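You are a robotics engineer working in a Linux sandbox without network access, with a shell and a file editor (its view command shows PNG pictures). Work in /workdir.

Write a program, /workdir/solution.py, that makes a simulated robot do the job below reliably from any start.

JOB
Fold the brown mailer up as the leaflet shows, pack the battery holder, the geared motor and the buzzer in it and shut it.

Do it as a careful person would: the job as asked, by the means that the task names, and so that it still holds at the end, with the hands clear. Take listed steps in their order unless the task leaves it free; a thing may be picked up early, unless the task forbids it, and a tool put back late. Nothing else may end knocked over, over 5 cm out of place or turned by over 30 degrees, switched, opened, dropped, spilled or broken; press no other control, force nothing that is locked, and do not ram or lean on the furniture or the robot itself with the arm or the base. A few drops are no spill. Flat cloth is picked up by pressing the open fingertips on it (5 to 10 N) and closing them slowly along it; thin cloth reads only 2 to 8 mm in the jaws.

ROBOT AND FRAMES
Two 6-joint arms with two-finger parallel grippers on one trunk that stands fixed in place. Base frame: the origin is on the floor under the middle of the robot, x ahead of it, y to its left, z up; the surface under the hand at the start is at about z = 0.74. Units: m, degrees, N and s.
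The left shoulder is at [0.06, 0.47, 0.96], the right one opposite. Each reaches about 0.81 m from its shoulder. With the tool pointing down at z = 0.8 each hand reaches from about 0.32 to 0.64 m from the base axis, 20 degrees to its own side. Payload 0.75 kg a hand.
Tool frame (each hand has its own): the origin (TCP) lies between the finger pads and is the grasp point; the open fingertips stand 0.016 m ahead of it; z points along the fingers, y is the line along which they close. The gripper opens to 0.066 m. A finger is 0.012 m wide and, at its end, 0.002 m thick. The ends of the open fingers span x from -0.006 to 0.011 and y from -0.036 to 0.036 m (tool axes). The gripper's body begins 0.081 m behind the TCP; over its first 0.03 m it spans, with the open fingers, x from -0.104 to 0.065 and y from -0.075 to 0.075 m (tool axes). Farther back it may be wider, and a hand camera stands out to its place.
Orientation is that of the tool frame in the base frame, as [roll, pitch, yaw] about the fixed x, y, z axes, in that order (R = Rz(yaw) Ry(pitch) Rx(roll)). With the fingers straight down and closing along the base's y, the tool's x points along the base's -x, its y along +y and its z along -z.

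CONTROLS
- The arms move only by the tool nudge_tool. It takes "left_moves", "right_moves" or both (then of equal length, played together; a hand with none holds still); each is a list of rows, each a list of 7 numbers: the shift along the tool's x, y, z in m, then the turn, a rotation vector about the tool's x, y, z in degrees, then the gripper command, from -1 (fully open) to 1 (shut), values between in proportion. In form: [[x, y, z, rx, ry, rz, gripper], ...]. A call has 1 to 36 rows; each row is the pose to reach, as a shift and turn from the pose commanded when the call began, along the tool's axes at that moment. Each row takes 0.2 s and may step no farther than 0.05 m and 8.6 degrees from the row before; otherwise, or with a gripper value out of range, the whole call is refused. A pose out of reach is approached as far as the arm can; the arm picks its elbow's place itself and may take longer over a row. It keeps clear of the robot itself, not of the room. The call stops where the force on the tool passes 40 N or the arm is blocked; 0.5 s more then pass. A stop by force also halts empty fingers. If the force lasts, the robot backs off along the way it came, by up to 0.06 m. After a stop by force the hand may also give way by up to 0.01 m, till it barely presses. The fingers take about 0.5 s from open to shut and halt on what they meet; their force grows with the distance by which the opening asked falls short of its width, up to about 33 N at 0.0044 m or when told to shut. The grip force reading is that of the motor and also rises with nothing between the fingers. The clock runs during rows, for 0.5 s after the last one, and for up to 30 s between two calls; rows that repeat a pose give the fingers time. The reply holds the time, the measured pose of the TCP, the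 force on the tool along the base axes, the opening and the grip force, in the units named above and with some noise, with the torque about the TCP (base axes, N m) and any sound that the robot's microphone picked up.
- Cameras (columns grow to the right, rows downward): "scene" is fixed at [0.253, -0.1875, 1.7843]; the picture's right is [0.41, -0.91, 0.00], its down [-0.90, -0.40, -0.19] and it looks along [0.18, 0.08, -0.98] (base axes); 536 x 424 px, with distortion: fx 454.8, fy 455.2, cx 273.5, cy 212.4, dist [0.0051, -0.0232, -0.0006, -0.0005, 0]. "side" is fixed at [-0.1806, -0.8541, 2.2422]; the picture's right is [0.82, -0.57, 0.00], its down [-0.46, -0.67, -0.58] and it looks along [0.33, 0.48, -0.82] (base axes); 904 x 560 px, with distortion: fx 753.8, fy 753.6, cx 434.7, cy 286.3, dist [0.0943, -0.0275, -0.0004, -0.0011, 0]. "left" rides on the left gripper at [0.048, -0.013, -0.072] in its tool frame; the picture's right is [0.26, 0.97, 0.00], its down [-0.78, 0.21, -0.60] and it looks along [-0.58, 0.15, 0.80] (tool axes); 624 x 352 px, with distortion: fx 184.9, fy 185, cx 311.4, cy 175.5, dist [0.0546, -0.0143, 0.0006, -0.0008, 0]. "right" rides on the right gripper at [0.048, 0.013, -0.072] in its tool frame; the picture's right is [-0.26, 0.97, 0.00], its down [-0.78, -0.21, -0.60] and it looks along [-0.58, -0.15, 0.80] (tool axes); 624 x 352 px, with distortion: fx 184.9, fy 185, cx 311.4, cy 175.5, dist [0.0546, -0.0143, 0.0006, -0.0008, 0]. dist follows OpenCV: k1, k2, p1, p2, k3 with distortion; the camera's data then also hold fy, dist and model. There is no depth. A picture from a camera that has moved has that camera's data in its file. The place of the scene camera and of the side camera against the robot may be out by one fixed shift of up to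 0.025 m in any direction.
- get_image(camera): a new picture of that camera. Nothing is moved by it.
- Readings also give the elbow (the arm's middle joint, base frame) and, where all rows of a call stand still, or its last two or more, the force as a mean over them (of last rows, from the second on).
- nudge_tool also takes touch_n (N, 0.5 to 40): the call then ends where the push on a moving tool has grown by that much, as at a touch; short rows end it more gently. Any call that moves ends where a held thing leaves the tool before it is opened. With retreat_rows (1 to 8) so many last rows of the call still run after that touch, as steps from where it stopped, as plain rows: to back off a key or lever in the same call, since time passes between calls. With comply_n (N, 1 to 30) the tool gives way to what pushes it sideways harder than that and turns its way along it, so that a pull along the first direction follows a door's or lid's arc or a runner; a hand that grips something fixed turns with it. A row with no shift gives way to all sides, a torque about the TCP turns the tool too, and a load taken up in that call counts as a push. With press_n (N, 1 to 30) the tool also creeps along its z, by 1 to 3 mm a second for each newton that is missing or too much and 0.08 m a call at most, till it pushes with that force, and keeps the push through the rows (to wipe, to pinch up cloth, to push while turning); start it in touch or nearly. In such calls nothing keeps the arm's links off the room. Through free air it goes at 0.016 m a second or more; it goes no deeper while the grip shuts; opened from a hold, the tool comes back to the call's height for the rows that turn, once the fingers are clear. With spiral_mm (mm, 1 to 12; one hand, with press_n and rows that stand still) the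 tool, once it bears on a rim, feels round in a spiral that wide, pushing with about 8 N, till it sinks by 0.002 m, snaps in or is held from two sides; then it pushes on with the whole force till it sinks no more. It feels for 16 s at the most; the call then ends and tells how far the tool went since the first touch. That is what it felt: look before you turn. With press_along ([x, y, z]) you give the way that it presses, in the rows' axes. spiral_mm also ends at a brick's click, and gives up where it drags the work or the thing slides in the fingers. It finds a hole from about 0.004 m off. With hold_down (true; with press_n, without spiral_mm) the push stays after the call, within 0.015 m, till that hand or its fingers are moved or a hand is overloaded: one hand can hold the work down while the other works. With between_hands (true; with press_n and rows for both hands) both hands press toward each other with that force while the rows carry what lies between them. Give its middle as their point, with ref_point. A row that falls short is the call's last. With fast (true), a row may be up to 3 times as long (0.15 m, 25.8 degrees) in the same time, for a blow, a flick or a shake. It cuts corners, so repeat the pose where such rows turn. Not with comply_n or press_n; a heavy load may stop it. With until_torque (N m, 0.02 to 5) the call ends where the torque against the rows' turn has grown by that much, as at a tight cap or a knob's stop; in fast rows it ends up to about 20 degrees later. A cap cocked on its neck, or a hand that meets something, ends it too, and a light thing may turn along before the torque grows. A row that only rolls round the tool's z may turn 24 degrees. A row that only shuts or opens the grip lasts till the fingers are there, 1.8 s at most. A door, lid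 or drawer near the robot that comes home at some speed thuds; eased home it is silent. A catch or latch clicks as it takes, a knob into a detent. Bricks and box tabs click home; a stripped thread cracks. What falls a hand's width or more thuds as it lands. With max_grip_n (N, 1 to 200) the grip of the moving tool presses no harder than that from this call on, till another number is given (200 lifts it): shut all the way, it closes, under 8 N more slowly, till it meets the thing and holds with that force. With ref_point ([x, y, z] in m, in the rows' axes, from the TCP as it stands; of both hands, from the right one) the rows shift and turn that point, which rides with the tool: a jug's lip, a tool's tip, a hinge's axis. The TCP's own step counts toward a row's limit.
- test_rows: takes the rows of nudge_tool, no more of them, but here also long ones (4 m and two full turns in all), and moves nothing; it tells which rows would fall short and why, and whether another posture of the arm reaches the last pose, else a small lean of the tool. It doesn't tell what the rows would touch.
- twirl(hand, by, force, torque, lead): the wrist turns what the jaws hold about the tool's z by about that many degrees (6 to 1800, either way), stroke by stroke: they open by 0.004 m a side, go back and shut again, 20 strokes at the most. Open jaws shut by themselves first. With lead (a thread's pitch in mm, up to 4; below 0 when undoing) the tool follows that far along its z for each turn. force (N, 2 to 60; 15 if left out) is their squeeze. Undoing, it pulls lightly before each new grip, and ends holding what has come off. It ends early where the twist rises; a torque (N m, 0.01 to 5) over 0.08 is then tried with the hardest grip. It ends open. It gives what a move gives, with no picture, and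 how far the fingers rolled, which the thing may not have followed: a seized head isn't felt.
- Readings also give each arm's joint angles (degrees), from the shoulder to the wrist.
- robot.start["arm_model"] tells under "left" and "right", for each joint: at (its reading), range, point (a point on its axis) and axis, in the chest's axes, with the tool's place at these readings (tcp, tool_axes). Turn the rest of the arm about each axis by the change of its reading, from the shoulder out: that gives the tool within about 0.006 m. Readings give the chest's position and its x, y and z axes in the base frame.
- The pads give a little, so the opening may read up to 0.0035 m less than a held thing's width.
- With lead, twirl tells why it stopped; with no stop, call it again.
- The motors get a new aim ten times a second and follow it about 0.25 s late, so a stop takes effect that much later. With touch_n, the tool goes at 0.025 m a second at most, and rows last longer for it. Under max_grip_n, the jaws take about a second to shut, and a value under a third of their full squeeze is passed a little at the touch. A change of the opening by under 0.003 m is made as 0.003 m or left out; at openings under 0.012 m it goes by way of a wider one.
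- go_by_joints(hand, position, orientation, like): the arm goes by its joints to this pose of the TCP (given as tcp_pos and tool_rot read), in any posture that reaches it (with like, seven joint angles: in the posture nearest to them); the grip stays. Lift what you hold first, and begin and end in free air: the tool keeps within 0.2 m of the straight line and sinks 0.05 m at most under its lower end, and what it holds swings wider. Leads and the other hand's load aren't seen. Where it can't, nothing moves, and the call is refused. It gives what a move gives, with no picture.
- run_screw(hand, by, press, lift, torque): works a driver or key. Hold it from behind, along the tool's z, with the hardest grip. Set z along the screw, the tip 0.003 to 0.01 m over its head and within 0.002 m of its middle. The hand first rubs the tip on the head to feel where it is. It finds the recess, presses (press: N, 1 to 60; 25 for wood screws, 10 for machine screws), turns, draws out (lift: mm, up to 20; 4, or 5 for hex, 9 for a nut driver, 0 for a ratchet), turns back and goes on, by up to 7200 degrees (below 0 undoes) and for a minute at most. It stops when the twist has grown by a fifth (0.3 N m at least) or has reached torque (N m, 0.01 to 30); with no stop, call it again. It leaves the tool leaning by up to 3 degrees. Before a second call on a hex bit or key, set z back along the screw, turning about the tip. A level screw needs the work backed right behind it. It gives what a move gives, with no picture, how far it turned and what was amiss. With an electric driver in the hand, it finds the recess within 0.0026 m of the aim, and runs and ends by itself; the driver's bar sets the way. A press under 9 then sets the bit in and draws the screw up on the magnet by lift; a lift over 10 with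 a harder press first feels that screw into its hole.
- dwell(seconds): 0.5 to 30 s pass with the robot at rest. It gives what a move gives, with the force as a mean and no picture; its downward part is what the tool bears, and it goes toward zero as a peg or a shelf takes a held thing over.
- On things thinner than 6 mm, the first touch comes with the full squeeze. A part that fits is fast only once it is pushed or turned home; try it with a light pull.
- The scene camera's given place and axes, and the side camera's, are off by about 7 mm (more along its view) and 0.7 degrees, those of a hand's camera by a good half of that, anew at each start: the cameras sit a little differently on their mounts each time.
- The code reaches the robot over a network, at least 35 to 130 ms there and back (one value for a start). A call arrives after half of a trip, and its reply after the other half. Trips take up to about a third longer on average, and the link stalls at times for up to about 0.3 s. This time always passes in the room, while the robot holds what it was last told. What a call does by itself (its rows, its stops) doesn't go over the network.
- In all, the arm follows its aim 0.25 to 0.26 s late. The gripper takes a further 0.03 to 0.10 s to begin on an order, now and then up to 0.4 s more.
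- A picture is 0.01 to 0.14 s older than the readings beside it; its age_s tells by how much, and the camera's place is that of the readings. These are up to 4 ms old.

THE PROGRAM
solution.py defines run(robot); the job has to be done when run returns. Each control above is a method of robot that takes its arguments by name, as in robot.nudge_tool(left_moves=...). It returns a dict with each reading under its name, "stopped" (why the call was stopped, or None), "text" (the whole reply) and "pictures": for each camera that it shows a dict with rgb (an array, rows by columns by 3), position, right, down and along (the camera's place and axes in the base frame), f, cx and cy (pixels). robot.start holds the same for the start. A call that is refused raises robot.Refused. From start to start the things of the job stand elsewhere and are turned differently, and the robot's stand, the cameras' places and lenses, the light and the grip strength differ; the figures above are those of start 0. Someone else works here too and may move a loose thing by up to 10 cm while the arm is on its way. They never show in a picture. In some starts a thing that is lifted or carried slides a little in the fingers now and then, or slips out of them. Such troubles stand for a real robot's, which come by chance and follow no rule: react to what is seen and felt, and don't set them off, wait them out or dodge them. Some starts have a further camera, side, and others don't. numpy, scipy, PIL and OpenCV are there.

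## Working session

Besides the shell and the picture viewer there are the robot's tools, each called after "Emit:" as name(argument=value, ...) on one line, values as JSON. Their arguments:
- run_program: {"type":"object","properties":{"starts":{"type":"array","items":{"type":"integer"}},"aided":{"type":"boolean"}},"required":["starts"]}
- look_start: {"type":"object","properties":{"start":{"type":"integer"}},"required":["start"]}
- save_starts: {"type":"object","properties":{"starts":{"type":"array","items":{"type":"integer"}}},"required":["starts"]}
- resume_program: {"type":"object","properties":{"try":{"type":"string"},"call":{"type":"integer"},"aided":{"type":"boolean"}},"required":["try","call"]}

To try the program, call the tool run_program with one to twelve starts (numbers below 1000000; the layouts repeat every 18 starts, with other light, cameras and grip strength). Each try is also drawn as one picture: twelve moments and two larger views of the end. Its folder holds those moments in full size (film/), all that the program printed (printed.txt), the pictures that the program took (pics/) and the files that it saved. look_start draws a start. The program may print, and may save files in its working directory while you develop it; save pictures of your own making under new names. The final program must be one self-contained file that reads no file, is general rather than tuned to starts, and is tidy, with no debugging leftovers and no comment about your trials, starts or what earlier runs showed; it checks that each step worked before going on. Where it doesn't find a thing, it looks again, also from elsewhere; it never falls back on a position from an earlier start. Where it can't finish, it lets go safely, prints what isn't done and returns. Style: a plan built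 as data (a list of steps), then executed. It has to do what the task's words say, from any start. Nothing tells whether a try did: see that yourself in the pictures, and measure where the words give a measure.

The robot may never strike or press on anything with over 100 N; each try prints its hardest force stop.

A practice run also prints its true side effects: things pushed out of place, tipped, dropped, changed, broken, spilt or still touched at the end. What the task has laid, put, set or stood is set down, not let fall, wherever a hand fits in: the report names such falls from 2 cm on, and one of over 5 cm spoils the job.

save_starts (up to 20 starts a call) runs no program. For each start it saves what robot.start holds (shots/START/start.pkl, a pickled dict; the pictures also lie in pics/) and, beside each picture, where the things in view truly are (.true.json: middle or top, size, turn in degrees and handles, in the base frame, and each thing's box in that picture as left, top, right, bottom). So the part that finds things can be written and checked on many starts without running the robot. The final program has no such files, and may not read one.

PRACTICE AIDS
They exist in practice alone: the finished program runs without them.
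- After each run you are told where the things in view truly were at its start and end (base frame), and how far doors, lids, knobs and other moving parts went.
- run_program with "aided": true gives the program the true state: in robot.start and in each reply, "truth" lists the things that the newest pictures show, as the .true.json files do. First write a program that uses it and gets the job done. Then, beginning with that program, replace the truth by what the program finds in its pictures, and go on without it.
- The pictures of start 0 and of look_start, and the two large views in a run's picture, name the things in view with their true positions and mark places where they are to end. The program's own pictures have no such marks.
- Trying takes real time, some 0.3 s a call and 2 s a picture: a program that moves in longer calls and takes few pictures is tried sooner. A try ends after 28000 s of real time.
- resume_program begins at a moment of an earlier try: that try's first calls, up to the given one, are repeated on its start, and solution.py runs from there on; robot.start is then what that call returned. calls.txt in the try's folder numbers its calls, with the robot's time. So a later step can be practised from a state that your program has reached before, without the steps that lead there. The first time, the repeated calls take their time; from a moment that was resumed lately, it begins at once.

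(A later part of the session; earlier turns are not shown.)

```bash
cd /workdir; cat src/50_survey.py src/60_table.py
```

```text
# ---------------------------------------------------------------- looking

LOOKS = [  # the tool's tilt, its bearing and roll, and the spot looked at, ahead of the blank's middle and aside
    (10, 90, 0, 0.02, 0.08), (40, 60, 50, 0.06, 0.08), (50, 100, 100, 0.0, 0.1), (15, 130, 60, 0.0, 0.02),
    (45, 110, -20, 0.08, 0.06), (40, 25, -50, 0.1, 0.06), (15, 0, -80, 0.04, 0.08), (50, 70, 0, 0.0, 0.03)]
LIKE_ENOUGH = 0.74
EASY_POSTURE = np.radians([0, 10, 90, 0, 80, 0])
SQUARE = -np.pi / 2                # the yaw at which the lid points straight away from the robot


def hovering(rig, hand, x, aside, z, roll=0):
    """The joint angles at which a hand hangs over the table on its own side."""
    above = stop(hand, flat(x, 0, SQUARE), [aside, 0, z], -EZ, way(roll - 90, 0))
    return rig.arms[hand].joints(above.T, EASY_POSTURE)


def stand_aside(rig):
    for hand in HANDS:
        rig.jump(hand, hovering(rig, hand, 0.28, 0.6, 0.33))


def lookouts(rig):
    """Views of the whole table: the scene camera's with the arms out of its way, then those of the hands."""
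    stand_aside(rig)
    yield rig.look('scene')
    for spot, hand in product([(0.32, 0.5, 0.26, 0), (0.32, 0.34, 0.26, 50), (0.45, 0.36, 0.26, 110)], HANDS):
        rig.swing(hand, hovering(rig, hand, *spot))
        yield rig.look(hand)


def sight_fingers(view, mount, width, reach):
    """Seeks the fingers' dark outline within reach pixels of where a camera on this mount should show it."""
    outer, inner = np.array([[0.0083, width / 2 + 0.0019, TIP[2]], [-0.0014, width / 2, TIP[2]]])
    back, belly = np.array([[0.2, 0.44, -1], [-0.35, 0.1, -1]])
    core = (outer + inner + 0.02 * (back + belly)) / 2
    one = np.array([(p + t * d, d, core) for p, d in ((outer, back), (inner, belly)) for t in np.arange(1, 10) * 0.003]
                   + [(inner + t * EX, EX, core) for t in (0.0025, 0.004, 0.0055, 0.007)])
    points, ways, cores = np.moveaxis(np.r_[one, one * [1, -1, 1]], 1, 0)
    uv = view.project(points, mount)
    out = (view.project(points + 0.001 * ways, mount) - uv)[:, ::-1] * [1, -1]
    out *= (np.sign((out * (uv - view.project(cores, mount))).sum(1)) / np.linalg.norm(out, axis=1))[:, None]
    offsets = np.arange(-reach, reach + 0.01, 0.5)
    dark, before, after, bright = (sample(view.light, uv[:, None] + (offsets[:, None] + k) * out[:, None])
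                                   / np.percentile(view.light, 85) for k in (-2.5, -1, 1, 2.5))
    offset, height = peak(np.where((dark < 0.45) & (bright > 0.55), after - before, -1), offsets)
    ok = height > 0.12
    return Sighting(None, points[ok], out[ok], (uv + offset[:, None] * out)[ok], None, reach, None)


def fit_mount(arm, view):
    """Corrects a hand camera's mount by the fingers in its picture, if they show well."""
    def residual(x):
        return misses(view, arm.given_mount @ exp6(x), seen, seen.point)

    flaw = arm.flaws[6:12]
    for reach in (24, 16, 10, 6, 3):
        seen = sight_fingers(view, arm.given_mount @ exp6(flaw), arm.width, reach)
        flaw = solve(residual, flaw, FLAW_SPREAD[6:12], reach / 4)
    if (np.abs(residual(flaw)) < 0.7).sum() >= 36:
        arm.finger_marks.append((view, seen))
        arm.flaws[6:12] = flaw
        view.T = arm.tool() @ arm.mount()


def register(view, B, shake):
    """Fits a roughly known camera to the flat blank at B."""
    rough, _ = find_blank(view, heading(B) + np.radians(np.arange(-12, 13, 2)))
    fits = []
    for view.T in (view.T, B @ inv(rough) @ view.T):
        fits.append(fit_card([view], B, {}, {}, (1e-6, 1e-6), shake, (26, 18, 12, 8, 5, 3, 3)))
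    return max(fits, key=lambda fit: fit.good.sum())


def calibrate(arms, B, shots):
    """Fits both arms' flaws to the camera poses in shots, and returns the blank's place that goes with them."""
    def residual(x):
        blank, parts = B @ pose(rz(x[38]), [x[36], x[37], 0]), []
        for arm, flaws in zip(arms, x[:36].reshape(2, 18)):
            mount = arm.mount(flaws)
            parts += [weight @ log6(inv(blank) @ arm.tool(q, flaws) @ mount @ inv(camera))
                      for hand, q, camera, weight in shots if hand == arm.hand]
            parts += [misses(view, mount, seen, seen.point) for view, seen in arm.finger_marks]
        return np.concatenate(parts)

    x = np.r_[arms[0].flaws, arms[1].flaws, 0, 0, 0]
    for scale in (30, 2.5):
        x = solve(residual, x, np.r_[FLAW_SPREAD, FLAW_SPREAD, 0.015, 0.015, 0.03], scale)
    arms[0].flaws, arms[1].flaws = x[:36].reshape(2, 18)
    return B @ pose(rz(x[38]), [x[36], x[37], 0])


def looking_at(arm, B, tilt, bearing, roll, ahead, aside):
    """The joint angles for one of LOOKS, eased as far as the reach and the wrist demand."""
    tilt, bearing, roll = np.radians([tilt, OWN[arm.hand] * bearing, OWN[arm.hand] * roll])
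    spot = B[:3, 3] + [ahead, -OWN[arm.hand] * aside, 0]
    for nearer, share in sorted(product(np.arange(0, 0.8, 0.04), (1, 0.8, 0.6, 0.4)), key=lambda k: k[0] - k[1]):
        R = rz(bearing) @ ry(-tilt * share) @ rz(roll - bearing) @ ry(np.pi)
        gaze = R @ unit([-0.3, 0, 0.95])
        p = np.maximum(spot - gaze * 0.18 / max(-gaze[2], 0.7) - R @ arm.given_mount[:3, 3], [0.3, -1, TABLE + 0.09])
        p[0] = max(p[0], 0.27 + HAND * R[0, 2])
        q = arm.joints(pose(R, p + nearer * ([0.35, SHOULDER[arm.hand][1], p[2]] - p)), EASY_POSTURE)
        if within_limits(q, 0.08) and q[2] > 0.6 and q[4] > 0.35:
            return q
    raise Trouble('the mailer lies out of reach')


def survey(rig):
    """Finds the flat blank and uses it as a chart, to learn the arms' flaws and the cameras' true places."""
    arms, shots = list(rig.arms.values()), []
    for arm in arms:
        arm.flaws, arm.finger_marks = np.zeros(18), []
    for view in lookouts(rig):
        B, share = find_blank(view, np.radians(np.arange(-180, 180, 4)))
        if share > 0.45:
            break
    else:
        raise Trouble('the mailer is not to be seen')
    stand_aside(rig)
    before = rig.look('scene')
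    for arm in arms:
        aside = arm.aim
        for look in LOOKS:
            rig.swing(arm.hand, looking_at(arm, B, *look))
            view = rig.look(arm.hand)
            if len(arm.finger_marks) < 2:
                fit_mount(arm, view)
            fit = register(view, B, (0.015, 0.06))
            if fit.good.sum() > max(60, 0.7 * fit.expected.sum()):
                spread = np.linalg.inv(fit.information[-6:, -6:] + np.eye(6)) + np.diag(np.repeat([4e-4, 2e-3], 3) ** 2)
                shots.append((arm.hand, arm.q, inv(B) @ fit.cameras[0], np.linalg.inv(np.linalg.cholesky(spread))))
                B = calibrate(arms, B, shots)
        rig.swing(arm.hand, aside)
        if sum(shot[0] == arm.hand for shot in shots) < 5 or not arm.finger_marks:
            raise Trouble(f'the {arm.hand} camera got too few clear views')
    after = rig.look('scene')
    first, after.T = (register(view, B, (0.02, 0.012)).cameras[0] for view in (before, after))
    if np.abs(apply(inv(B) @ first @ inv(after.T) @ B, CORNERS) - CORNERS)[:, :2].max() > 0.004:
        raise Trouble('the mailer was moved during the survey')
    rig.scene, rig.B, rig.angles = after.T, B, dict.fromkeys(CREASES, 0.0)
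    rig.table = np.r_[find_table_edges(after, B), [(-1, 0, -apply(B, CORNERS)[:, 0].max())]]


def see(rig, hands=HANDS):
    """Finds the box and its crease angles anew, with the scene camera and the cameras of these hands."""
    def merit(fit):
        return fit.good.sum() - 0.4 * fit.expected.sum()

    views = [rig.look(camera) for camera in ('scene', *hands)]
    loose = {**dict.fromkeys(rig.unsure, 8.0), **dict.fromkeys(rig.locked, 0.3)}
    fit = fit_card(views, rig.B, rig.angles, loose)
    rough = find_box(views[0], rig.B, rig.angles)
    if not close(rough, fit.B, 0.008, 3):
        fit = max(fit, fit_card(views, rough, rig.angles, loose), key=merit)
    angles = dict(fit.angles)
    for name in rig.unsure:
        angles[name] = max([angles[name], *np.arange(0, rig.angles[name] + 25, 5)],
                           key=lambda angle: agreement(views, fit.B, {**angles, name: angle})
                           - 0.03 * abs(angle - rig.angles[name]))
    if angles != fit.angles:
        fit = max(fit, fit_card(views, fit.B, angles, loose), key=merit)
    if fit.good.sum() < max(25, 0.45 * fit.expected.sum()):
        raise Trouble('the mailer does not look as it should')
    rig.B, rig.angles, rig.unsure = fit.B, fit.angles, []


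def confirm(rig, *hands):
    """Looks once more before a touch, since the box may have been moved while the arm was on its way."""
    believed = rig.B
    see(rig, hands)
    if not close(believed, rig.B, 0.02, 8):
        raise Trouble('the mailer is no longer where it was')


def find_things(rig, names=THINGS):
    for name in names:
        rig.things.pop(name, None)
    for view in lookouts(rig):
        for name in set(names) - set(rig.things):
            place, likeness = find_thing(view, name)
            if likeness > LIKE_ENOUGH:
                rig.things[name] = place
        if set(names) <= set(rig.things):
            return
    raise Trouble('not to be seen: ' + ', '.join(set(names) - set(rig.things)))


# ---------------------------------------------------------------- making room on the table

def squared(B):
    """The box frame turned by quarters, so that its X points to the robot's right."""
    return B @ pose(rz(-np.pi / 2 * np.round((heading(B) - SQUARE) / (np.pi / 2))))


def side_of(y):
    return 'left' if y > 0 else 'right'


def lid_side(rig):
    return side_of(rig.B[1, 1])


def margin(rig, points):
    """How far points lie within the free part of the table."""
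    return (points[..., :2] @ rig.table[:, :2].T - rig.table[:, 2]).min(-1)


def radius(hand, points):
    return np.linalg.norm(points[..., :2] - SHOULDER[hand][:2], axis=-1)


def strain(hand, W, wrists):
    """By how much the worst of a wrist's places, given with X toward its own side, is out of its range."""
    points = apply(W, [(OWN[hand] * X, Y, 0) for X, Y in wrists])
    return max(0, radius(hand, points).max() - REACH, CLEAR_OF_TRUNK - points[:, 0].min())


def station(rig, x, y, wrists, feet, one_wrist=((0.3, 0),)):
    """The squared frame nearest to x and y at which the wrists reach their places and the feet are on the table."""
    def cost(place):
        W = flat(*place)
        faults = (sum(strain(hand, W, wrists) for hand in HANDS) + min(strain(hand, W, one_wrist) for hand in HANDS)
                  + 0.5 * max(0, -margin(rig, apply(W, [(s * X, Y, 0) for X, Y in feet for s in (1, -1)])).min()))
        return 20 * faults + np.linalg.norm((place - ideal) * [1, 1, 0.2])

    ideal = np.array([x, y, SQUARE])
    shifts = product(np.arange(-0.04, 0.075, 0.005), np.arange(-0.1, 0.105, 0.01), np.radians(np.arange(-18, 19, 3)))
    return flat(*min((ideal + shift for shift in shifts), key=cost))


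BEHIND_LID = ((0.33, 0.25),)


def choose_stations(rig):
    """Where to fold the front wall, with the lid pointing to the nearer side, and where to do the rest."""
    s = OWN[lid_side(rig)]
    sideways = station(rig, 0.35, 0.05 * s, [(0.06, 0.014), (0.45, -0.04)], [(0.05, -0.05), (0.055, SIDE_END)])
    rig.sideways = sideways @ pose(rz(-s * np.pi / 2))
    rig.bench = station(rig, 0.37, 0, [(0.43, -0.02), (0.32, -0.07), (0.075, -0.11), (0, -0.035)],
                        [(0.05, -0.045), (0.16, -0.02)], BEHIND_LID)


def pressing(hand, point, height, force=0.0, toward=(0, 0)):
    """Shut fingertips over a point, set to press and drag; the tool leans as the trunk and the reach demand."""
    wrist = point + [np.interp(point[0], [0.2, 0.36], [0.09, 0]), -0.07 * OWN[hand]]
    wrist -= unit(wrist - SHOULDER[hand][:2]) * max(0, radius(hand, wrist) - REACH + 0.02)
    ahead, left = (point - wrist) / 0.215
    own = np.array([[0, -OWN[hand]], [1, 0]])
    along = [*own @ [ahead, left], -np.sqrt(max(1 - ahead ** 2 - left ** 2, 0.3))]
    return stop(hand, flat(*point, SQUARE), height * EZ, along, push=force * np.r_[0.5 * own @ unit(toward), -1])


def drag(rig, tracks, height, force):
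    """Presses each hand's fingertips on what lies at the start of its track, and draws that along."""
    def ends(i, *stages):
        return {hand: [pressing(hand, track[i], height + up, press) for up, press in stages]
                for hand, track in tracks.items()}

    rig.fly(ends(0, (0.04, 0), (0.009, 0)))
    rig.both(ends(0, (0.001, 0), (0, force)), 0.004)
    rig.both({hand: [pressing(hand, b, height, force, b - a) for a, b in zip(track, track[1:])]
              for hand, track in tracks.items()}, 0.008)
    rig.both(ends(-1, (0, force), (0.001, 0), (0.06, 0)), 0.015)


def distance_to_track(points, a, b):
    share = np.clip(((points - a) * (b - a)).sum(-1) / (((b - a) ** 2).sum(-1) + 1e-9), 0, 1)
    return np.linalg.norm(a + share[..., None] * (b - a) - points, axis=-1)


def room(rig, points):
    """How far points lie outside all that the blank and the fingers will sweep over."""
    shares = np.linspace(0, 1, 9)
    swept = [apply(between(rig.B, rig.sideways, share), CORNERS) for share in shares]
    swept += [apply(between(rig.sideways, rig.bench, share), CORNERS[CORNERS[:, 1] < 0.13]) for share in shares]
    swept += [apply(rig.sideways, [(0, 0.35, 0)]), apply(rig.bench, [(-0.3, -0.02, 0), (0.3, -0.02, 0)])]
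    hull = cv2.convexHull(np.concatenate(swept)[:, :2].astype(np.float32))
    return np.array([-cv2.pointPolygonTest(hull, tuple(map(float, point)), True) for point in points])


def handiness(B, points):
    """How far points lie within the patch from which an upright hand can pick things up beside the box at B."""
    return np.min([0.55 - np.minimum(*(radius(hand, points) for hand in HANDS)), points[:, 0] - 0.31,
                   np.abs((points - B[:2, 3]) @ B[:2, 0]) - 0.27], 0)


def free_spots(rig, name):
    """The places, nearest first, to which a thing can be slid in a straight line."""
    here = rig.things[name][:2, 3]
    spots = Grid((0.3, -0.52), (0.7, 0.53), 0.01).points.reshape(-1, 2)
    ok = (margin(rig, spots) > 0.045) & (radius(side_of(here[1]), spots) < 0.68) & (spots[:, 1] * here[1] > 0)
    for other in set(rig.things) - {name}:
        there = rig.things[other][:2, 3]
        ok &= np.linalg.norm(spots - there, axis=1) > 0.1
        ok &= distance_to_track(there, here, spots) > min(0.07, np.linalg.norm(there - here) - 0.001)
    return spots[ok][np.argsort(np.linalg.norm(spots[ok] - here, axis=1))]


def hover_over(rig, name, above):
    """Brings a hand over a thing and looks at it from there, following if it has been moved. Returns the hand."""
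    hand = side_of(rig.things[name][1, 3])
    for _ in range(3):
        believed = rig.things[name][:2, 3]
        rig.fly({hand: above(hand, rig.things[name])._replace(width=OPEN)})
        place, likeness = find_thing(rig.look(hand), name, (believed - 0.16, believed + 0.16))
        if likeness < LIKE_ENOUGH:
            break
        rig.things[name] = place
        if np.linalg.norm(place[:2, 3] - believed) < 0.02:
            return hand
    del rig.things[name]
    raise Trouble(f'the {name} is no longer where it was')


def slide(rig, name, choose):
    """Slides a thing over the table to the one of its free spots that choose picks."""
    def above(hand, place):
        return pressing(hand, place[:2, 3], 0.08)

    hand = hover_over(rig, name, above)
    place = rig.things[name]
    top = apply(place, [THINGS[name].top, 0, 0])[:2]
    drag(rig, {hand: np.linspace(top, choose(free_spots(rig, name)), 9)}, 0.018, 8)
    rig.things[name] = flat(*rig.arms[hand].tool()[:2, 3], heading(place))
    hover_over(rig, name, above)


def in_the_way(rig):
    return [name for name in THINGS if name not in rig.things or room(rig, [rig.things[name][:2, 3]])[0] < 0.04]


def make_room(rig):
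    def choose(spots):
        clear = room(rig, spots) > 0.065
        if not clear.any():
            raise Trouble('there is no room beside the mailer')
        return spots[np.argmax(clear * (1 + (handiness(rig.bench, spots) > 0.02)))]

    find_things(rig)
    for name in sorted(in_the_way(rig), key=lambda name: -abs(rig.things[name][1, 3])):
        slide(rig, name, choose)


def turn_blank(rig):
    """Drags the flat blank round with both hands, a part of the way at a time."""
    def tracks():
        share = min(1, np.radians(35) / (abs(heading(inv(rig.B) @ rig.sideways)) + 1e-9))
        places = [between(rig.B, rig.sideways, k) for k in np.linspace(0, share, 7)]
        forward = np.clip(0.28 - rig.B[0, 3], 0, 0.08)
        spots = {hand: np.clip([forward, -0.13 * OWN[hand], 0] @ places[3][:3, :3], [-0.13, -0.1, 0], [0.13, 0.11, 0])
                 for hand in HANDS}
        return {hand: [apply(B, spot)[:2] for B in places] for hand, spot in spots.items()}

    for _ in range(6):
        rig.fly({hand: pressing(hand, track[0], 0.06) for hand, track in tracks().items()})
        confirm(rig)
        drag(rig, tracks(), 2 * MID, 15)
        rig.B = between(rig.B, rig.sideways, min(1, np.radians(35) / (abs(heading(inv(rig.B) @ rig.sideways)) + 1e-9)))
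        see(rig)
        if lies_sideways(rig):
            return watch(rig)


def lies_sideways(rig):
    return close(rig.B, rig.sideways, 0.012, 4)
```

```bash
cd /workdir; cat src/70_fold.py src/80_pack.py src/90_run.py
```

```text
# ---------------------------------------------------------------- holding the box

def post(rig, hand, x_hint=-EY):
    """Where a hand waits beside the box, with its camera on it; it waits higher if the lid points its way."""
    if -OWN[hand] * rig.B[1, 1] > 0.7:
        return stop(hand, squared(rig.B), [0.33, 0, 0.27], inward(65), x_hint, OPEN)
    return stop(hand, squared(rig.B), [0.24, 0, 0.11], inward(50), x_hint, OPEN)


def watch(rig):
    rig.fly({hand: post(rig, hand) for hand in HANDS})
    see(rig)


def pin(rig, hand, X, Y, dip, x_hint=-EY, width=0.0):
    """Holds the card down on the table with the fingertips."""
    def at(height, force=0):
        return stop(hand, squared(rig.B), [X, Y, height], inward(dip), x_hint, width, push=-force * EZ)

    rig.fly({hand: at(0.05)})
    confirm(rig)
    rig.go(hand, at(0.012), 0.02)
    rig.go(hand, [at(0.0045), at(0.0038, 23)], 0.004)
    confirm(rig, OTHER[hand])


def pin_side(rig, hand):
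    """Pins a flat side panel with both fingertips, so that the box cannot turn."""
    rig.fly({hand: post(rig, hand, EX)})
    pin(rig, hand, 0.158, 0, 46, EX, OPEN)


def unpin(rig, hand, height=0.05):
    rig.go(hand, [rig.arms[hand].shifted(up * EZ) for up in (0.001, height)], 0.015)


def on_front(hand, B, X, dip, width=0.0, height=0.038, wall=90, lift=0.0, force=0.0):
    """The fingers astride the front wall, which stands at the angle wall."""
    upward = np.array([0, -cosd(wall), sind(wall)])
    return stop(hand, B, [X, -WALL_Y, MID + lift] + height * upward, -sind(dip) * upward - cosd(dip) * EX, EX, width,
                push=-force * EZ)


def take_front(rig, hand, at, squeeze):
    """Grips the front wall from above; at gives the hand's stops for a place of the box."""
    rig.fly({hand: at(rig.B, width=0.04, height=0.09)})
    confirm(rig, OTHER[hand])
    rig.go(hand, at(rig.B, width=0.04), 0.015)
    rig.settle(hand)
    rig.go(hand, [at(rig.B)] * 4, max_grip_n=squeeze)


def leave_front(rig, hand, at, B):
    rig.go(hand, [at(B), at(B, width=0.03), at(B, width=0.03), at(B, width=0.03, height=0.09)], 0.02, max_grip_n=200)


# ---------------------------------------------------------------- the front and back walls

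def ray(angle):
    return np.array([cosd(angle), 0, sind(angle)])


def scooping(hand, W, X, Y, height):
    """The lower of the open fingers close over the table, to slide under a raised edge."""
    return stop(hand, W, [X, Y, height], inward(40), width=OPEN, finger=EX)


def under_flap(hand, W, crease, length, Y, angle, dip, depth, force, width):
    """The lower finger behind a flap that stands at this angle, its tip by depth within the flap's edge."""
    tip = [crease, Y, MID] + length * ray(angle) - depth * ray(max(angle, dip - 6)) - 0.0028 * ray(angle + 90)
    return stop(hand, W, tip, inward(dip), width=width, finger=EX, push=force * ray(angle + 90))


def pry_tuck(rig, hand):
    """Levers the tuck up, one fingertip on the lid and one at the edge, so that a finger can get under it."""
    def at(lean, width, force=0, up=0.0):
        return stop(hand, squared(rig.B), [TUCK_Y - 0.002, 0, 2 * MID + up], inward(88.3 + lean), width=0.064,
                    finger=-EX, push=-force * EZ)._replace(width=width)

    rig.fly({hand: at(0, OPEN, up=0.05)})
    confirm(rig, hand)
    rig.go(hand, at(0, OPEN, up=0.012), 0.02)
    rig.go(hand, at(0, OPEN, up=0.004), 0.004)
    rig.settle(hand, 0.0005, 3)
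    rig.go(hand, [at(0, OPEN), at(0, OPEN, 20)], 0.003)
    rig.go(hand, [at(0, 0, 20)] * 2, max_grip_n=13)
    rig.expect({'tuck': 9})
    rig.go(hand, [at(12, 0, 16), at(34, 0, 16)], 0.004)
    rig.go(hand, [at(12, 0, 16), at(12, OPEN, 10), at(12, OPEN), at(12, OPEN, up=0.04)])
    see(rig)


def raise_back(rig):
    """Carries the tuck's edge up and over, so that the lid levers the back wall off the table."""
    def carrying(angle, force):
        dip, depth = np.interp(angle, [0, 30, 110], [40, 26, 20]), np.interp(angle, [30, 70], [0.019, 0.03])
        return under_flap(hand, W, WALL_Y, TUCK_END - WALL_Y, 0, angle, dip, depth, force, OPEN)

    hand = lid_side(rig)
    if rig.angles['tuck'] < 8:
        pry_tuck(rig, hand)
    if outside('tuck', rig.angles, 0, TUCK_END)[2] < 0.004:
        raise Trouble('the tuck did not come up')
    pin(rig, OTHER[hand], 0.015, 0, 58)
    W = squared(rig.B)
    rig.fly({hand: scooping(hand, W, 0.335, 0, 0.025)})
    rig.go(hand, scooping(hand, W, 0.312, 0, 0.0025), 0.02)
    rig.settle(hand)
    rig.go(hand, scooping(hand, W, 0.286, 0, 0.0025))
    rig.expect({'back': 52, 'lid': 1, 'tuck': 12})
    rig.go(hand, [carrying(angle, 1.7) for angle in range(6, 111, 8)], 0.015)
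    rig.wait(8)
    rig.go(hand, [carrying(angle, 0) for angle in range(102, 39, -10)], 0.025)
    unpin(rig, OTHER[hand])
    rig.fly({hand: rig.arms[hand].shifted(0.09 * rig.B[:3, 1])})
    watch(rig)


def fold_front(rig):
    """Rocks the box back by its lid, gets a finger under the front wall and folds that over."""
    def on_lid(length, angle):
        return stop(holder, squared(rig.B), WALL_Y * EX + length * ray(slope + angle), inward(95))

    def folding(angle, force):
        dip, width = np.interp(angle, [15, 90, 150], [40, 28, 30]), np.interp(angle, [30, 90], [OPEN, 0.03])
        return under_flap(hand, squared(rig.B), WALL_Y, WALL_HEIGHT, -0.04, angle, dip, 0.018, force, width)

    def low(X, height):
        return scooping(hand, squared(rig.B), X, -0.04, height)

    holder = lid_side(rig)
    hand = OTHER[holder]
    slope = rig.angles['back'] + 0.72 * rig.angles['lid']
    rig.fly({hand: [low(0.2, 0.09), low(0.18, 0.02)], holder: [on_lid(0.28, 12), on_lid(0.22, 9)]})
    confirm(rig)
    rig.go(holder, on_lid(0.22, -9), 0.008)
    rig.go(hand, [low(0.145, 0.005), low(0.108, 0.005)])
    rig.go(holder, on_lid(0.22, 9))
    rig.angles['front'] = 11
    pin(rig, holder, 0.011, 0.014, 76)
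    rig.expect({'front': 87})
    rig.go(hand, [folding(angle, 6) for angle in range(15, 151, 15)], 0.006)
    rig.wait(30)
    rig.go(hand, [folding(angle, 0) for angle in range(135, 74, -15)] + [low(0.16, 0.07)], 0.012)
    unpin(rig, holder, 0.2)
    watch(rig)


def carry_to_bench(rig):
    """Lifts the box by its front wall and sets it down with the lid away from the robot."""
    hand = OTHER[lid_side(rig)]
    at = partial(on_front, hand, X=0, dip=90, wall=rig.angles['front'])
    rig.fly({hand: stop(hand, squared(rig.B), [0.16, -0.04, 0.12], -EZ, width=0.04)})
    take_front(rig, hand, at, 20)
    rig.go(hand, [at(between(rig.B, rig.bench, share), lift=0.012) for share in np.linspace(0, 1, 5)], 0.012)
    rig.B = rig.bench
    rig.go(hand, at(rig.B), 0.005)
    leave_front(rig, hand, at, rig.B)
    rig.fly({hand: post(rig, hand, EX)})
    watch(rig)


def fold_back(rig):
    """Pushes the lid over from behind, close to the back wall, until that wall will stand upright."""
    def behind(angle, force=0, gap=0.0, out=0.0):
        X, Y, off, azimuth, dip = (np.interp(angle, [45, 95, 120, 145], values) for values in (
            (0.11, 0.09, 0.075, 0.075), (0.164, 0.154, 0.144, 0.144), (0.01, 0.004, 0.003, 0.003),
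            (198, 205, 205, 195), (9, 12, 20, 30)))
        angles = {'back': angle, 'lid': np.interp(angle, [120, 146], [lid + 4, 2]) if force else lid}
        return stop(hand, rig.B, outside('lid', angles, X + out, Y, off + gap), way(azimuth, dip), -EZ,
                    push=force * frames(angles)['lid'][:3, 2])

    hand = min(('right', 'left'), key=lambda hand: radius(hand, apply(rig.B, [0.33 * OWN[hand], 0.25, 0])))
    pin_side(rig, OTHER[hand])
    first, lid = rig.angles['back'], rig.angles['lid']
    rig.fly({hand: [post(rig, hand, EX), behind(first, gap=0.012, out=0.07), behind(first, gap=0.012)]})
    rig.expect({'back': 84, 'lid': lid})
    rig.go(hand, [behind(angle, 4) for angle in np.linspace(first, 146, 11)[1:]], 0.012)
    rig.wait(30)
    rig.go(hand, [behind(angle) for angle in range(130, 69, -15)] + [behind(70, out=0.09)], 0.02)
    unpin(rig, OTHER[hand])
    watch(rig)


# ---------------------------------------------------------------- the ears and the sides

def sweep_flap(rig, hand, name, at, force):
    """Over-folds an upright flap with the side of the shut fingers; at gives their stop for each of its angles."""
    first = rig.angles[name]
    rig.fly({hand: [at(first, gap=0.013, out=0.05), at(first, gap=0.013)]})
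    rig.expect({name: 92})
    rig.go(hand, [at(angle, force) for angle in np.linspace(first, 150, 13)[1:]], 0.008)
    rig.wait(30)
    rig.go(hand, [at(angle) for angle in (135, 120, 100, 78)] + [at(78, out=0.07)], 0.02)


def finger_gap(angle):
    """How far the fingertips' middle stands off an upright flap that they touch."""
    return np.interp(angle, [0, 30, 90, 150], [0.009, 0.005, 0.0005, 0.004])


def fold_ears(rig, hand):
    def at(wall, angle, force=0, gap=0.0, out=0.0):
        name = f'right {wall} ear'
        angles = {wall: rig.angles[wall], name: angle}
        Y, azimuth = (0.0705, 180 - 0.08 * angle) if wall == 'back' else (-0.0705, 186)
        tip = outside(name, angles, 0.138, Y, finger_gap(angle) + gap) + out * np.array([1, 0, 0.6])
        return stop(hand, rig.B, tip, way(azimuth, 38), push=force * frames(angles)[name][:3, 2])

    pin_side(rig, OTHER[hand])
    for wall in ('back', 'front'):
        if rig.angles[f'{hand} {wall} ear'] < EAR_FOLDED:
            sweep_flap(rig, hand, f'{hand} {wall} ear', partial(at, wall), 3)
    unpin(rig, OTHER[hand])
    watch(rig)


def on_inner(outer, top, inner, X, Y, gap=0.001):
    return outside('right inner', {'right outer': outer, 'right top': top, 'right inner': inner}, X, Y, gap)


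def prebend_side(rig, hand):
    """With a finger under the side's end, stands the side up, bends its inner wall over, and lets it spring back."""
    def raising(angle):
        dip, width = np.interp(angle, [10, 96], [40, 28]), np.interp(angle, [30, 90], [OPEN, 0.04])
        return under_flap(hand, rig.B, SIDE_X, SIDE_END - SIDE_X, -0.02, angle, dip, 0.025, 2, width)

    rig.expect({f'{hand} outer': 45, f'{hand} top': 35})
    rig.go(hand, [raising(angle) for angle in range(8, 97, 8)], 0.012)
    rig.go(hand, [stop(hand, rig.B, on_inner(90, roll / 2, roll / 2, 0.213, -0.02, 0.0015), inward(28), width=0.04,
                       finger=EX, push=3 * ray(180 + roll)) for roll in (30, 45, 60, 75, 85)], 0.008)
    rig.wait(5)
    rig.go(hand, [stop(hand, rig.B, on_inner(outer, top, 0, 0.205, 0.004), inward(28))
                  for outer, top in ((90, 80), (90, 80), (70, 60), (48, 42), (30, 30))])


def seat_back(rig, hand):
    """Nudges the back wall upright by the lid's wing, for the side can only close over an ear that stands square."""
    def at(X, Y):
        return stop(hand, rig.B, [X, Y, 0.125], inward(25))

    rig.go(hand, [at(0.23, 0.02), at(0.18, 0.117), at(0.125, 0.117)], 0.02)
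    rig.go(hand, at(0.125, 0.047), 0.006)
    rig.go(hand, [at(0.125, 0.09), at(0.17, 0.09), at(0.23, 0.02)], 0.015)
    rig.expect({'back': 85})


def roll_side(rig, hand):
    """Rolls the inner wall over the ears and down, then squeezes and rocks it until its tabs click into the base.

    Returns the hand's way out of the box.
    """
    def astride(outer, roll, gap=0.0, shut=False, lean=0, up=0.0, out=0.0):
        top = np.interp(roll, [0, 30, 105], [0, 20, 90])
        X, Y = np.interp(roll, [60, 180], [0.034, 0.054]), np.interp(roll, [60, 180], [0.004, 0.012])
        tip = on_inner(outer, top, roll - top, INNER_X + X, Y, 0.001 + gap)
        dip = np.interp(roll, [50, 90, 130, 160], [34, 56, 82, 96]) - lean
        width = 0.06 if outer < 90 else min((0.1008 + gap - tip[0]) / sind(dip) - 0.002, 0.064)
        skew = np.interp(dip, [55, 80], [0, 35])
        return stop(hand, rig.B, tip + [out, 0, up] + shut * width / 2 * way(0, 90 - dip),
                    cosd(skew) * inward(dip) + sind(skew) * EY, width=0.0 if shut else width, finger=-EX)

    rig.clicks = 0
    rig.go(hand, [astride(28, 28), astride(45, 40)], 0.012)
    rig.expect({f'{hand} outer': 55, f'{hand} top': 50, f'{hand} inner': 50})
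    rig.go(hand, [astride(60, 45), astride(75, 50), astride(89.9, 54)], 0.006)
    rig.go(hand, [astride(90, roll) for roll in (65, 78, 90, 103, 116, 130, 145, 160, 166)], 0.006)
    rig.go(hand, [astride(90, 172, shut=True)] * 4, max_grip_n=200)
    for lean in (8, 16, 0, 16, 0, 20, 0):
        if rig.clicks < 2:
            rig.go(hand, [astride(90, 178, shut=True, lean=lean)] * 2)
    if rig.clicks:
        square = {'front': 90, 'back': 90, f'{hand} front ear': 90, f'{hand} back ear': 90,
                  f'{hand} outer': 90, f'{hand} top': 81, f'{hand} inner': 99}
        rig.angles.update(square)
        rig.locked |= set(square) - {'front', 'back'}
        rig.unsure = []
    free = partial(astride, 90, 180, gap=0.01, lean=7)
    rig.go(hand, [astride(90, 180, shut=True, lean=7), free()])
    return [free(), free(up=0.075), free(up=0.085, out=0.08)]


def fold_side(rig, hand):
    """One hand holds the box by its front wall, and lifts it to let the other under the flat side."""
    holder = OTHER[hand]
    at, low = partial(on_front, holder, X=0.035, dip=66, height=0.04), partial(scooping, hand, rig.bench, Y=-0.02)
    rig.fly({holder: post(rig, holder, EX)})
    take_front(rig, holder, at, 20)
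    rig.go(holder, [at(rig.B, lift=0.024), at(rig.bench, lift=0.024)], 0.008)
    rig.B = rig.bench
    rig.angles['front'] = 89
    lies_flat = rig.angles[f'{hand} outer'] < 25
    if lies_flat:
        rig.fly({hand: [low(0.28, height=0.03), low(0.275, height=0.012)]})
        rig.go(hand, [low(0.255, height=0.007), low(0.22, height=0.007)])
        rig.angles[f'{hand} outer'] += 6
    rig.go(holder, [at(rig.bench), at(rig.bench, force=10)], 0.005)
    confirm(rig, hand)
    if lies_flat:
        prebend_side(rig, hand)
    if f'{holder} inner' not in rig.locked:
        seat_back(rig, hand)
    way_out = roll_side(rig, hand)
    leave_front(rig, holder, at, rig.bench)
    rig.fly({holder: post(rig, holder, EX)})
    rig.go(hand, way_out, 0.015)
    watch(rig)


# ---------------------------------------------------------------- packing

SLOT_PITCH, SLOT_Y, OVER_WALLS = 0.042, -0.006, 0.09


def gripping(place, spot, height, width=0.0):
    """The fingertips across a thing at this place, the tool leaning a little so that its camera clears the lid."""
    T = place @ pose(ry(np.radians(172)) @ rz(np.pi), [spot, 0, height]) @ pose(p=-TIP)
    return Stop(T, width, np.zeros(6))


def covered(view, place):
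    """The share of the box's floor at this place that does not show as plain card."""
    patch = Grid((-0.012, -0.008), (0.012, 0.008), 0.002)
    uv = view.project(apply(place, np.dstack([patch.points, np.full(patch.shape, 0.018)])))
    return np.nan_to_num(sample(1 - view.brown * ramp(view.yellow, 0.2, 0.14), uv)).mean()


def pack(rig, name):
    """Picks a thing up across its width and sets it down on the box's floor, lengthwise from front to back."""
    def either_way(hand, place):
        ways = [place @ pose(rz(yaw), [thing.spot, 0, 0]) for yaw in (0, np.pi)]
        return max(ways, key=lambda T: T[:2, 0] @ rz(OWN[hand] * np.pi / 2)[:2, :2] @ (T[:, 3] - [*SHOULDER[hand], 0])[:2])

    def above(hand, place):
        if handiness(rig.B, place[None, :2, 3])[0] < -0.01:
            raise Trouble(f'the {name} lies awkwardly')
        return gripping(either_way(hand, place), 0, 0.075)

    def choose(spots):
        handy = np.minimum(handiness(rig.B, spots), 0.025)
        if not (handy > -0.01).any():
            raise Trouble(f'there is no place from which to pick up the {name}')
        return spots[handy.argmax()]

    def still_held():
        if not thing.width - 0.007 < arm.width < 0.05:
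            raise Trouble(f'the {name} is not in the fingers')

    thing = THINGS[name]
    if name not in rig.things:
        find_things(rig, [name])
    if handiness(rig.B, rig.things[name][None, :2, 3])[0] < 0:
        slide(rig, name, choose)
    hand = hover_over(rig, name, above)
    arm, place = rig.arms[hand], either_way(hand, rig.things.pop(name))
    rig.go(hand, gripping(place, 0, 0.03, OPEN), 0.02)
    rig.settle(hand)
    rig.go(hand, gripping(place, 0, 0.005, thing.width + 0.024), 0.006)
    rig.go(hand, [gripping(place, 0, 0.005)] * 4, max_grip_n=20)
    still_held()
    slot = next(s * OWN[hand] for s in (1, 0, -1) if s * OWN[hand] not in rig.packed.values())

    def over(X):
        return rig.B @ pose(rz(np.pi / 2), [X, SLOT_Y, 0])

    rig.go(hand, [gripping(place, 0, 0.03), gripping(over(0.27 * OWN[hand]), 0, 0.035)], 0.015)
    confirm(rig, OTHER[hand])
    still_held()
    goal = over(slot * SLOT_PITCH)
    rig.go(hand, [gripping(over(0.15 * OWN[hand]), 0, OVER_WALLS), gripping(goal, 0, OVER_WALLS)], 0.015)
    rig.settle(hand, 0.0015)
    rig.go(hand, gripping(goal, 0, 0.03), 0.012)
    rig.go(hand, gripping(goal, 0, 0.0085), 0.005)
    still_held()
    width = arm.width + 0.007
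    rig.go(hand, [gripping(goal, 0, 0.0085, width)] * 3)
    rig.go(hand, gripping(goal, 0, OVER_WALLS, width), 0.012)
    if covered(rig.look(hand), goal) > 0.4:
        rig.packed[name] = slot
    rig.fly({hand: gripping(over(0.27 * OWN[hand]), 0, 0.1, OPEN)})


# ---------------------------------------------------------------- the lid

def fold_wing(rig, hand):
    def at(angle, force=0, gap=0.0, out=0.0):
        give = force * np.interp(angle, [0, 20, 50, 90, 150], [0, 3, 2.5, 0, -2])
        angles = {'back': 90, 'lid': lean + give, 'right wing': angle}
        return stop(hand, rig.B, outside('right wing', angles, 0.133, 0.183, finger_gap(angle) + gap) + out * EX,
                    way(182 - 0.08 * angle, 25), push=force * frames(angles)['right wing'][:3, 2])

    def along_front(B):
        return [post(rig, holder, EX), on_front(holder, B, 0.16, 70, 0.04, 0.12, 78),
                on_front(holder, B, 0, 84, 0.04, 0.105, 80)]

    holder = OTHER[hand]
    hold = partial(on_front, holder, X=0.01, dip=84)
    rig.fly({holder: along_front(rig.B), hand: post(rig, hand)})
    take_front(rig, holder, hold, 200)
    rig.go(holder, [hold(rig.B, lift=0.004), hold(rig.bench, lift=0.004), hold(rig.bench), hold(rig.bench, force=18)],
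           0.008)
    rig.B = rig.bench
    confirm(rig, hand)
    lean = lid_lean(rig)
    sweep_flap(rig, hand, f'{hand} wing', at, 4)
    leave_front(rig, holder, hold, rig.bench)
    rig.fly({holder: along_front(rig.bench)[::-1]})
    watch(rig)


def lid_lean(rig):
    return rig.angles['back'] + rig.angles['lid'] - 90


def on_cover(name, lid, tuck, X, Y):
    return outside(name, {'back': 90, 'lid': lid, 'tuck': tuck}, X, Y)


def fold_tuck(rig, hand='right'):
    """Presses the tuck's edge down with the back of a finger, along the upright lid."""
    def at(lid, tuck, force=0.0, up=0.0, out=0.0):
        down = np.array([0, sind(16), -cosd(16)])
        along, across = sind(19) * down - cosd(19) * EX, cosd(19) * down + sind(19) * EX
        tip = on_cover('tuck', lean + lid, tuck, 0.068, TUCK_END) + [out, 0, up] + 0.036 * along - 0.018 * across
        return stop(hand, rig.B, tip, along, np.cross(down, EX), push=force * down)

    lean, first = lid_lean(rig), rig.angles['tuck']
    rig.fly({hand: at(0, first, up=0.02, out=0.13)})
    confirm(rig, *HANDS)
    lean, first = lid_lean(rig), rig.angles['tuck']
    rig.fly({hand: at(0, first, up=0.015)})
    rig.expect({'lid': rig.angles['lid'], 'tuck': 57})
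    rig.go(hand, [at(0, first), at(2, first + 3, 8)], 0.005)
    rig.go(hand, [at(np.interp(tuck, [15, 35], [2, 9]), tuck, np.interp(tuck, [25, 70], [11, 5.5]))
                  for tuck in np.linspace(first, 112, 13)[1:]], 0.006)
    rig.wait(1)
    rig.go(hand, [at(5, 80, 2), at(0, 50), at(0, 50, up=0.03), at(0, 50, up=0.03, out=0.16)], 0.015)
    watch(rig)


def shut_lid(rig, hand='right'):
    """Pinches the tuck toward the lid, steers it in behind the front wall, and presses the lid home."""
    def ridge(lid, tuck, force=0, gap=0.0, back=0.0, X=0.04):
        P, Q = on_cover('lid', lid, tuck, X, TUCK_Y - 0.031), on_cover('tuck', lid, tuck, X, TUCK_Y + 0.031)
        into, skew = np.cross(unit(P - Q), EX), np.interp(lid + tuck / 2, [30, 66, 113], [58, 45, 15])
        return stop(hand, rig.B, (P + Q) / 2 - back * into, cosd(skew) * into - sind(skew) * EX, EX,
                    min(np.linalg.norm(P - Q) + gap, OPEN), push=-force * EZ)

    def on_top(lid, force=0, up=0.0):
        return stop(hand, rig.B, on_cover('lid', lid, 0, 0, 0.225) + up * EZ, inward(65), EX, push=-force * EZ)

    lean, first = lid_lean(rig), rig.angles['tuck']
    rig.fly({hand: [ridge(lean, first, gap=1, back=0.05, X=X) for X in (0.2, 0.14)]})
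    confirm(rig, OTHER[hand])
    rig.fly({hand: ridge(lean, first, gap=1, back=0.035)})
    rig.go(hand, [ridge(lean, first, gap=1), ridge(lean + 3, first + 5, 2)], 0.008)
    rig.expect({'lid': 90, 'tuck': 88})
    rig.go(hand, [ridge(lean + 8, tuck, 5) for tuck in (80, 92, 104, 116)], 0.005)
    rig.go(hand, [ridge(lid, 116, 4) for lid in np.linspace(lean + 8, 70, 10)[1:]], 0.006)
    rig.go(hand, [ridge(72, 100, 3), ridge(72, 100, gap=0.01, back=0.04)], 0.006)
    rig.go(hand, on_top(60, up=0.03), 0.02)
    rig.go(hand, [on_top(70, 2), on_top(80, 4), on_top(90, 5), on_top(91, 15)], 0.006)
    rig.wait(30)
    rig.go(hand, [on_top(90), on_top(90, up=0.08)])
    rig.wait(5)
    watch(rig)


# ---------------------------------------------------------------- the plan

Step = namedtuple('Step', 'what act done')
EAR_FOLDED, TRIES = 72, 4


def folded(least, *creases):
    return lambda rig: not rig.unsure and all(rig.angles[name] >= least for name in creases)


def build_plan():
    return [
        Step('find the mailer', survey, lambda rig: rig.B is not None),
        Step('choose where to work', choose_stations, lambda rig: rig.bench is not None),
        Step('make room for folding', make_room, lambda rig: not in_the_way(rig)),
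        Step('turn the blank sideways', turn_blank, lies_sideways),
        Step('raise the back wall', raise_back, folded(38, 'back')),
        Step('fold the front wall up', fold_front, folded(74, 'front')),
        Step('turn the box back', carry_to_bench, lambda rig: close(rig.B, rig.bench, 0.025, 8)),
        Step('fold the back wall up', fold_back, folded(74, 'back')),
        *(Step(f'fold the {hand} ears in', partial(fold_ears, hand=hand),
               folded(EAR_FOLDED, f'{hand} front ear', f'{hand} back ear')) for hand in ('right', 'left')),
        *(Step(f'fold the {hand} side and lock it', partial(fold_side, hand=hand),
               lambda rig, hand=hand: f'{hand} inner' in rig.locked) for hand in ('right', 'left')),
        *(Step(f'pack the {name}', partial(pack, name=name), lambda rig, name=name: name in rig.packed)
          for name in THINGS),
        *(Step(f'fold the {hand} wing', partial(fold_wing, hand=hand), folded(80, f'{hand} wing'))
          for hand in ('right', 'left')),
        Step('fold the tuck', fold_tuck, folded(42, 'tuck')),
        Step('shut the lid', shut_lid, folded(84, 'lid'))]


def withdraw(rig):
    """Eases off, lets go, and draws both hands out of the work and aside."""
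    def loosened(arm):
        return arm.shifted(np.zeros(3), min(arm.width + 0.012, OPEN))

    def backed_off(arm):
        back = -0.06 * arm.tool()[:3, 2]
        return arm.shifted([max(back[0], 0), *back[1:]])

    def lifted(arm):
        T = arm.tool(arm.aim)
        inboard = max(0, radius(arm.hand, T[:3, 3] - HAND * T[:3, 2]) - 0.5)
        return arm.shifted([0, -1.5 * inboard * OWN[arm.hand], max(0, TABLE + 0.24 - T[2, 3])])

    def outboard(arm):
        return arm.shifted([0, -OWN[arm.hand] * max(0, 0.32 + OWN[arm.hand] * arm.tool()[1, 3]), 0])

    for move, arm in product((loosened, backed_off, lifted, outboard), rig.arms.values()):
        with suppress(Trouble, rig.robot.Refused):
            rig.go(arm.hand, move(arm), 0.02)
    with suppress(Trouble, rig.robot.Refused):
        stand_aside(rig)


def execute(rig, plan):
    """Runs the steps in order, each until its check holds. Returns those that are not done."""
    for i, step in enumerate(plan):
        for _ in range(TRIES):
            try:
                step.act(rig)
            except (Trouble, rig.robot.Refused) as trouble:
                print(f'{step.what}: {trouble}')
                withdraw(rig)
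                if rig.B is not None:
                    with suppress(Trouble, rig.robot.Refused):
                        watch(rig)
            if step.done(rig):
                break
        else:
            return plan[i:]
    return []


def run(robot):
    rig = Rig(robot)
    undone = execute(rig, build_plan())
    withdraw(rig)
    print('Not done: ' + '; '.join(step.what for step in undone) if undone else 'The mailer is packed and shut.')
```

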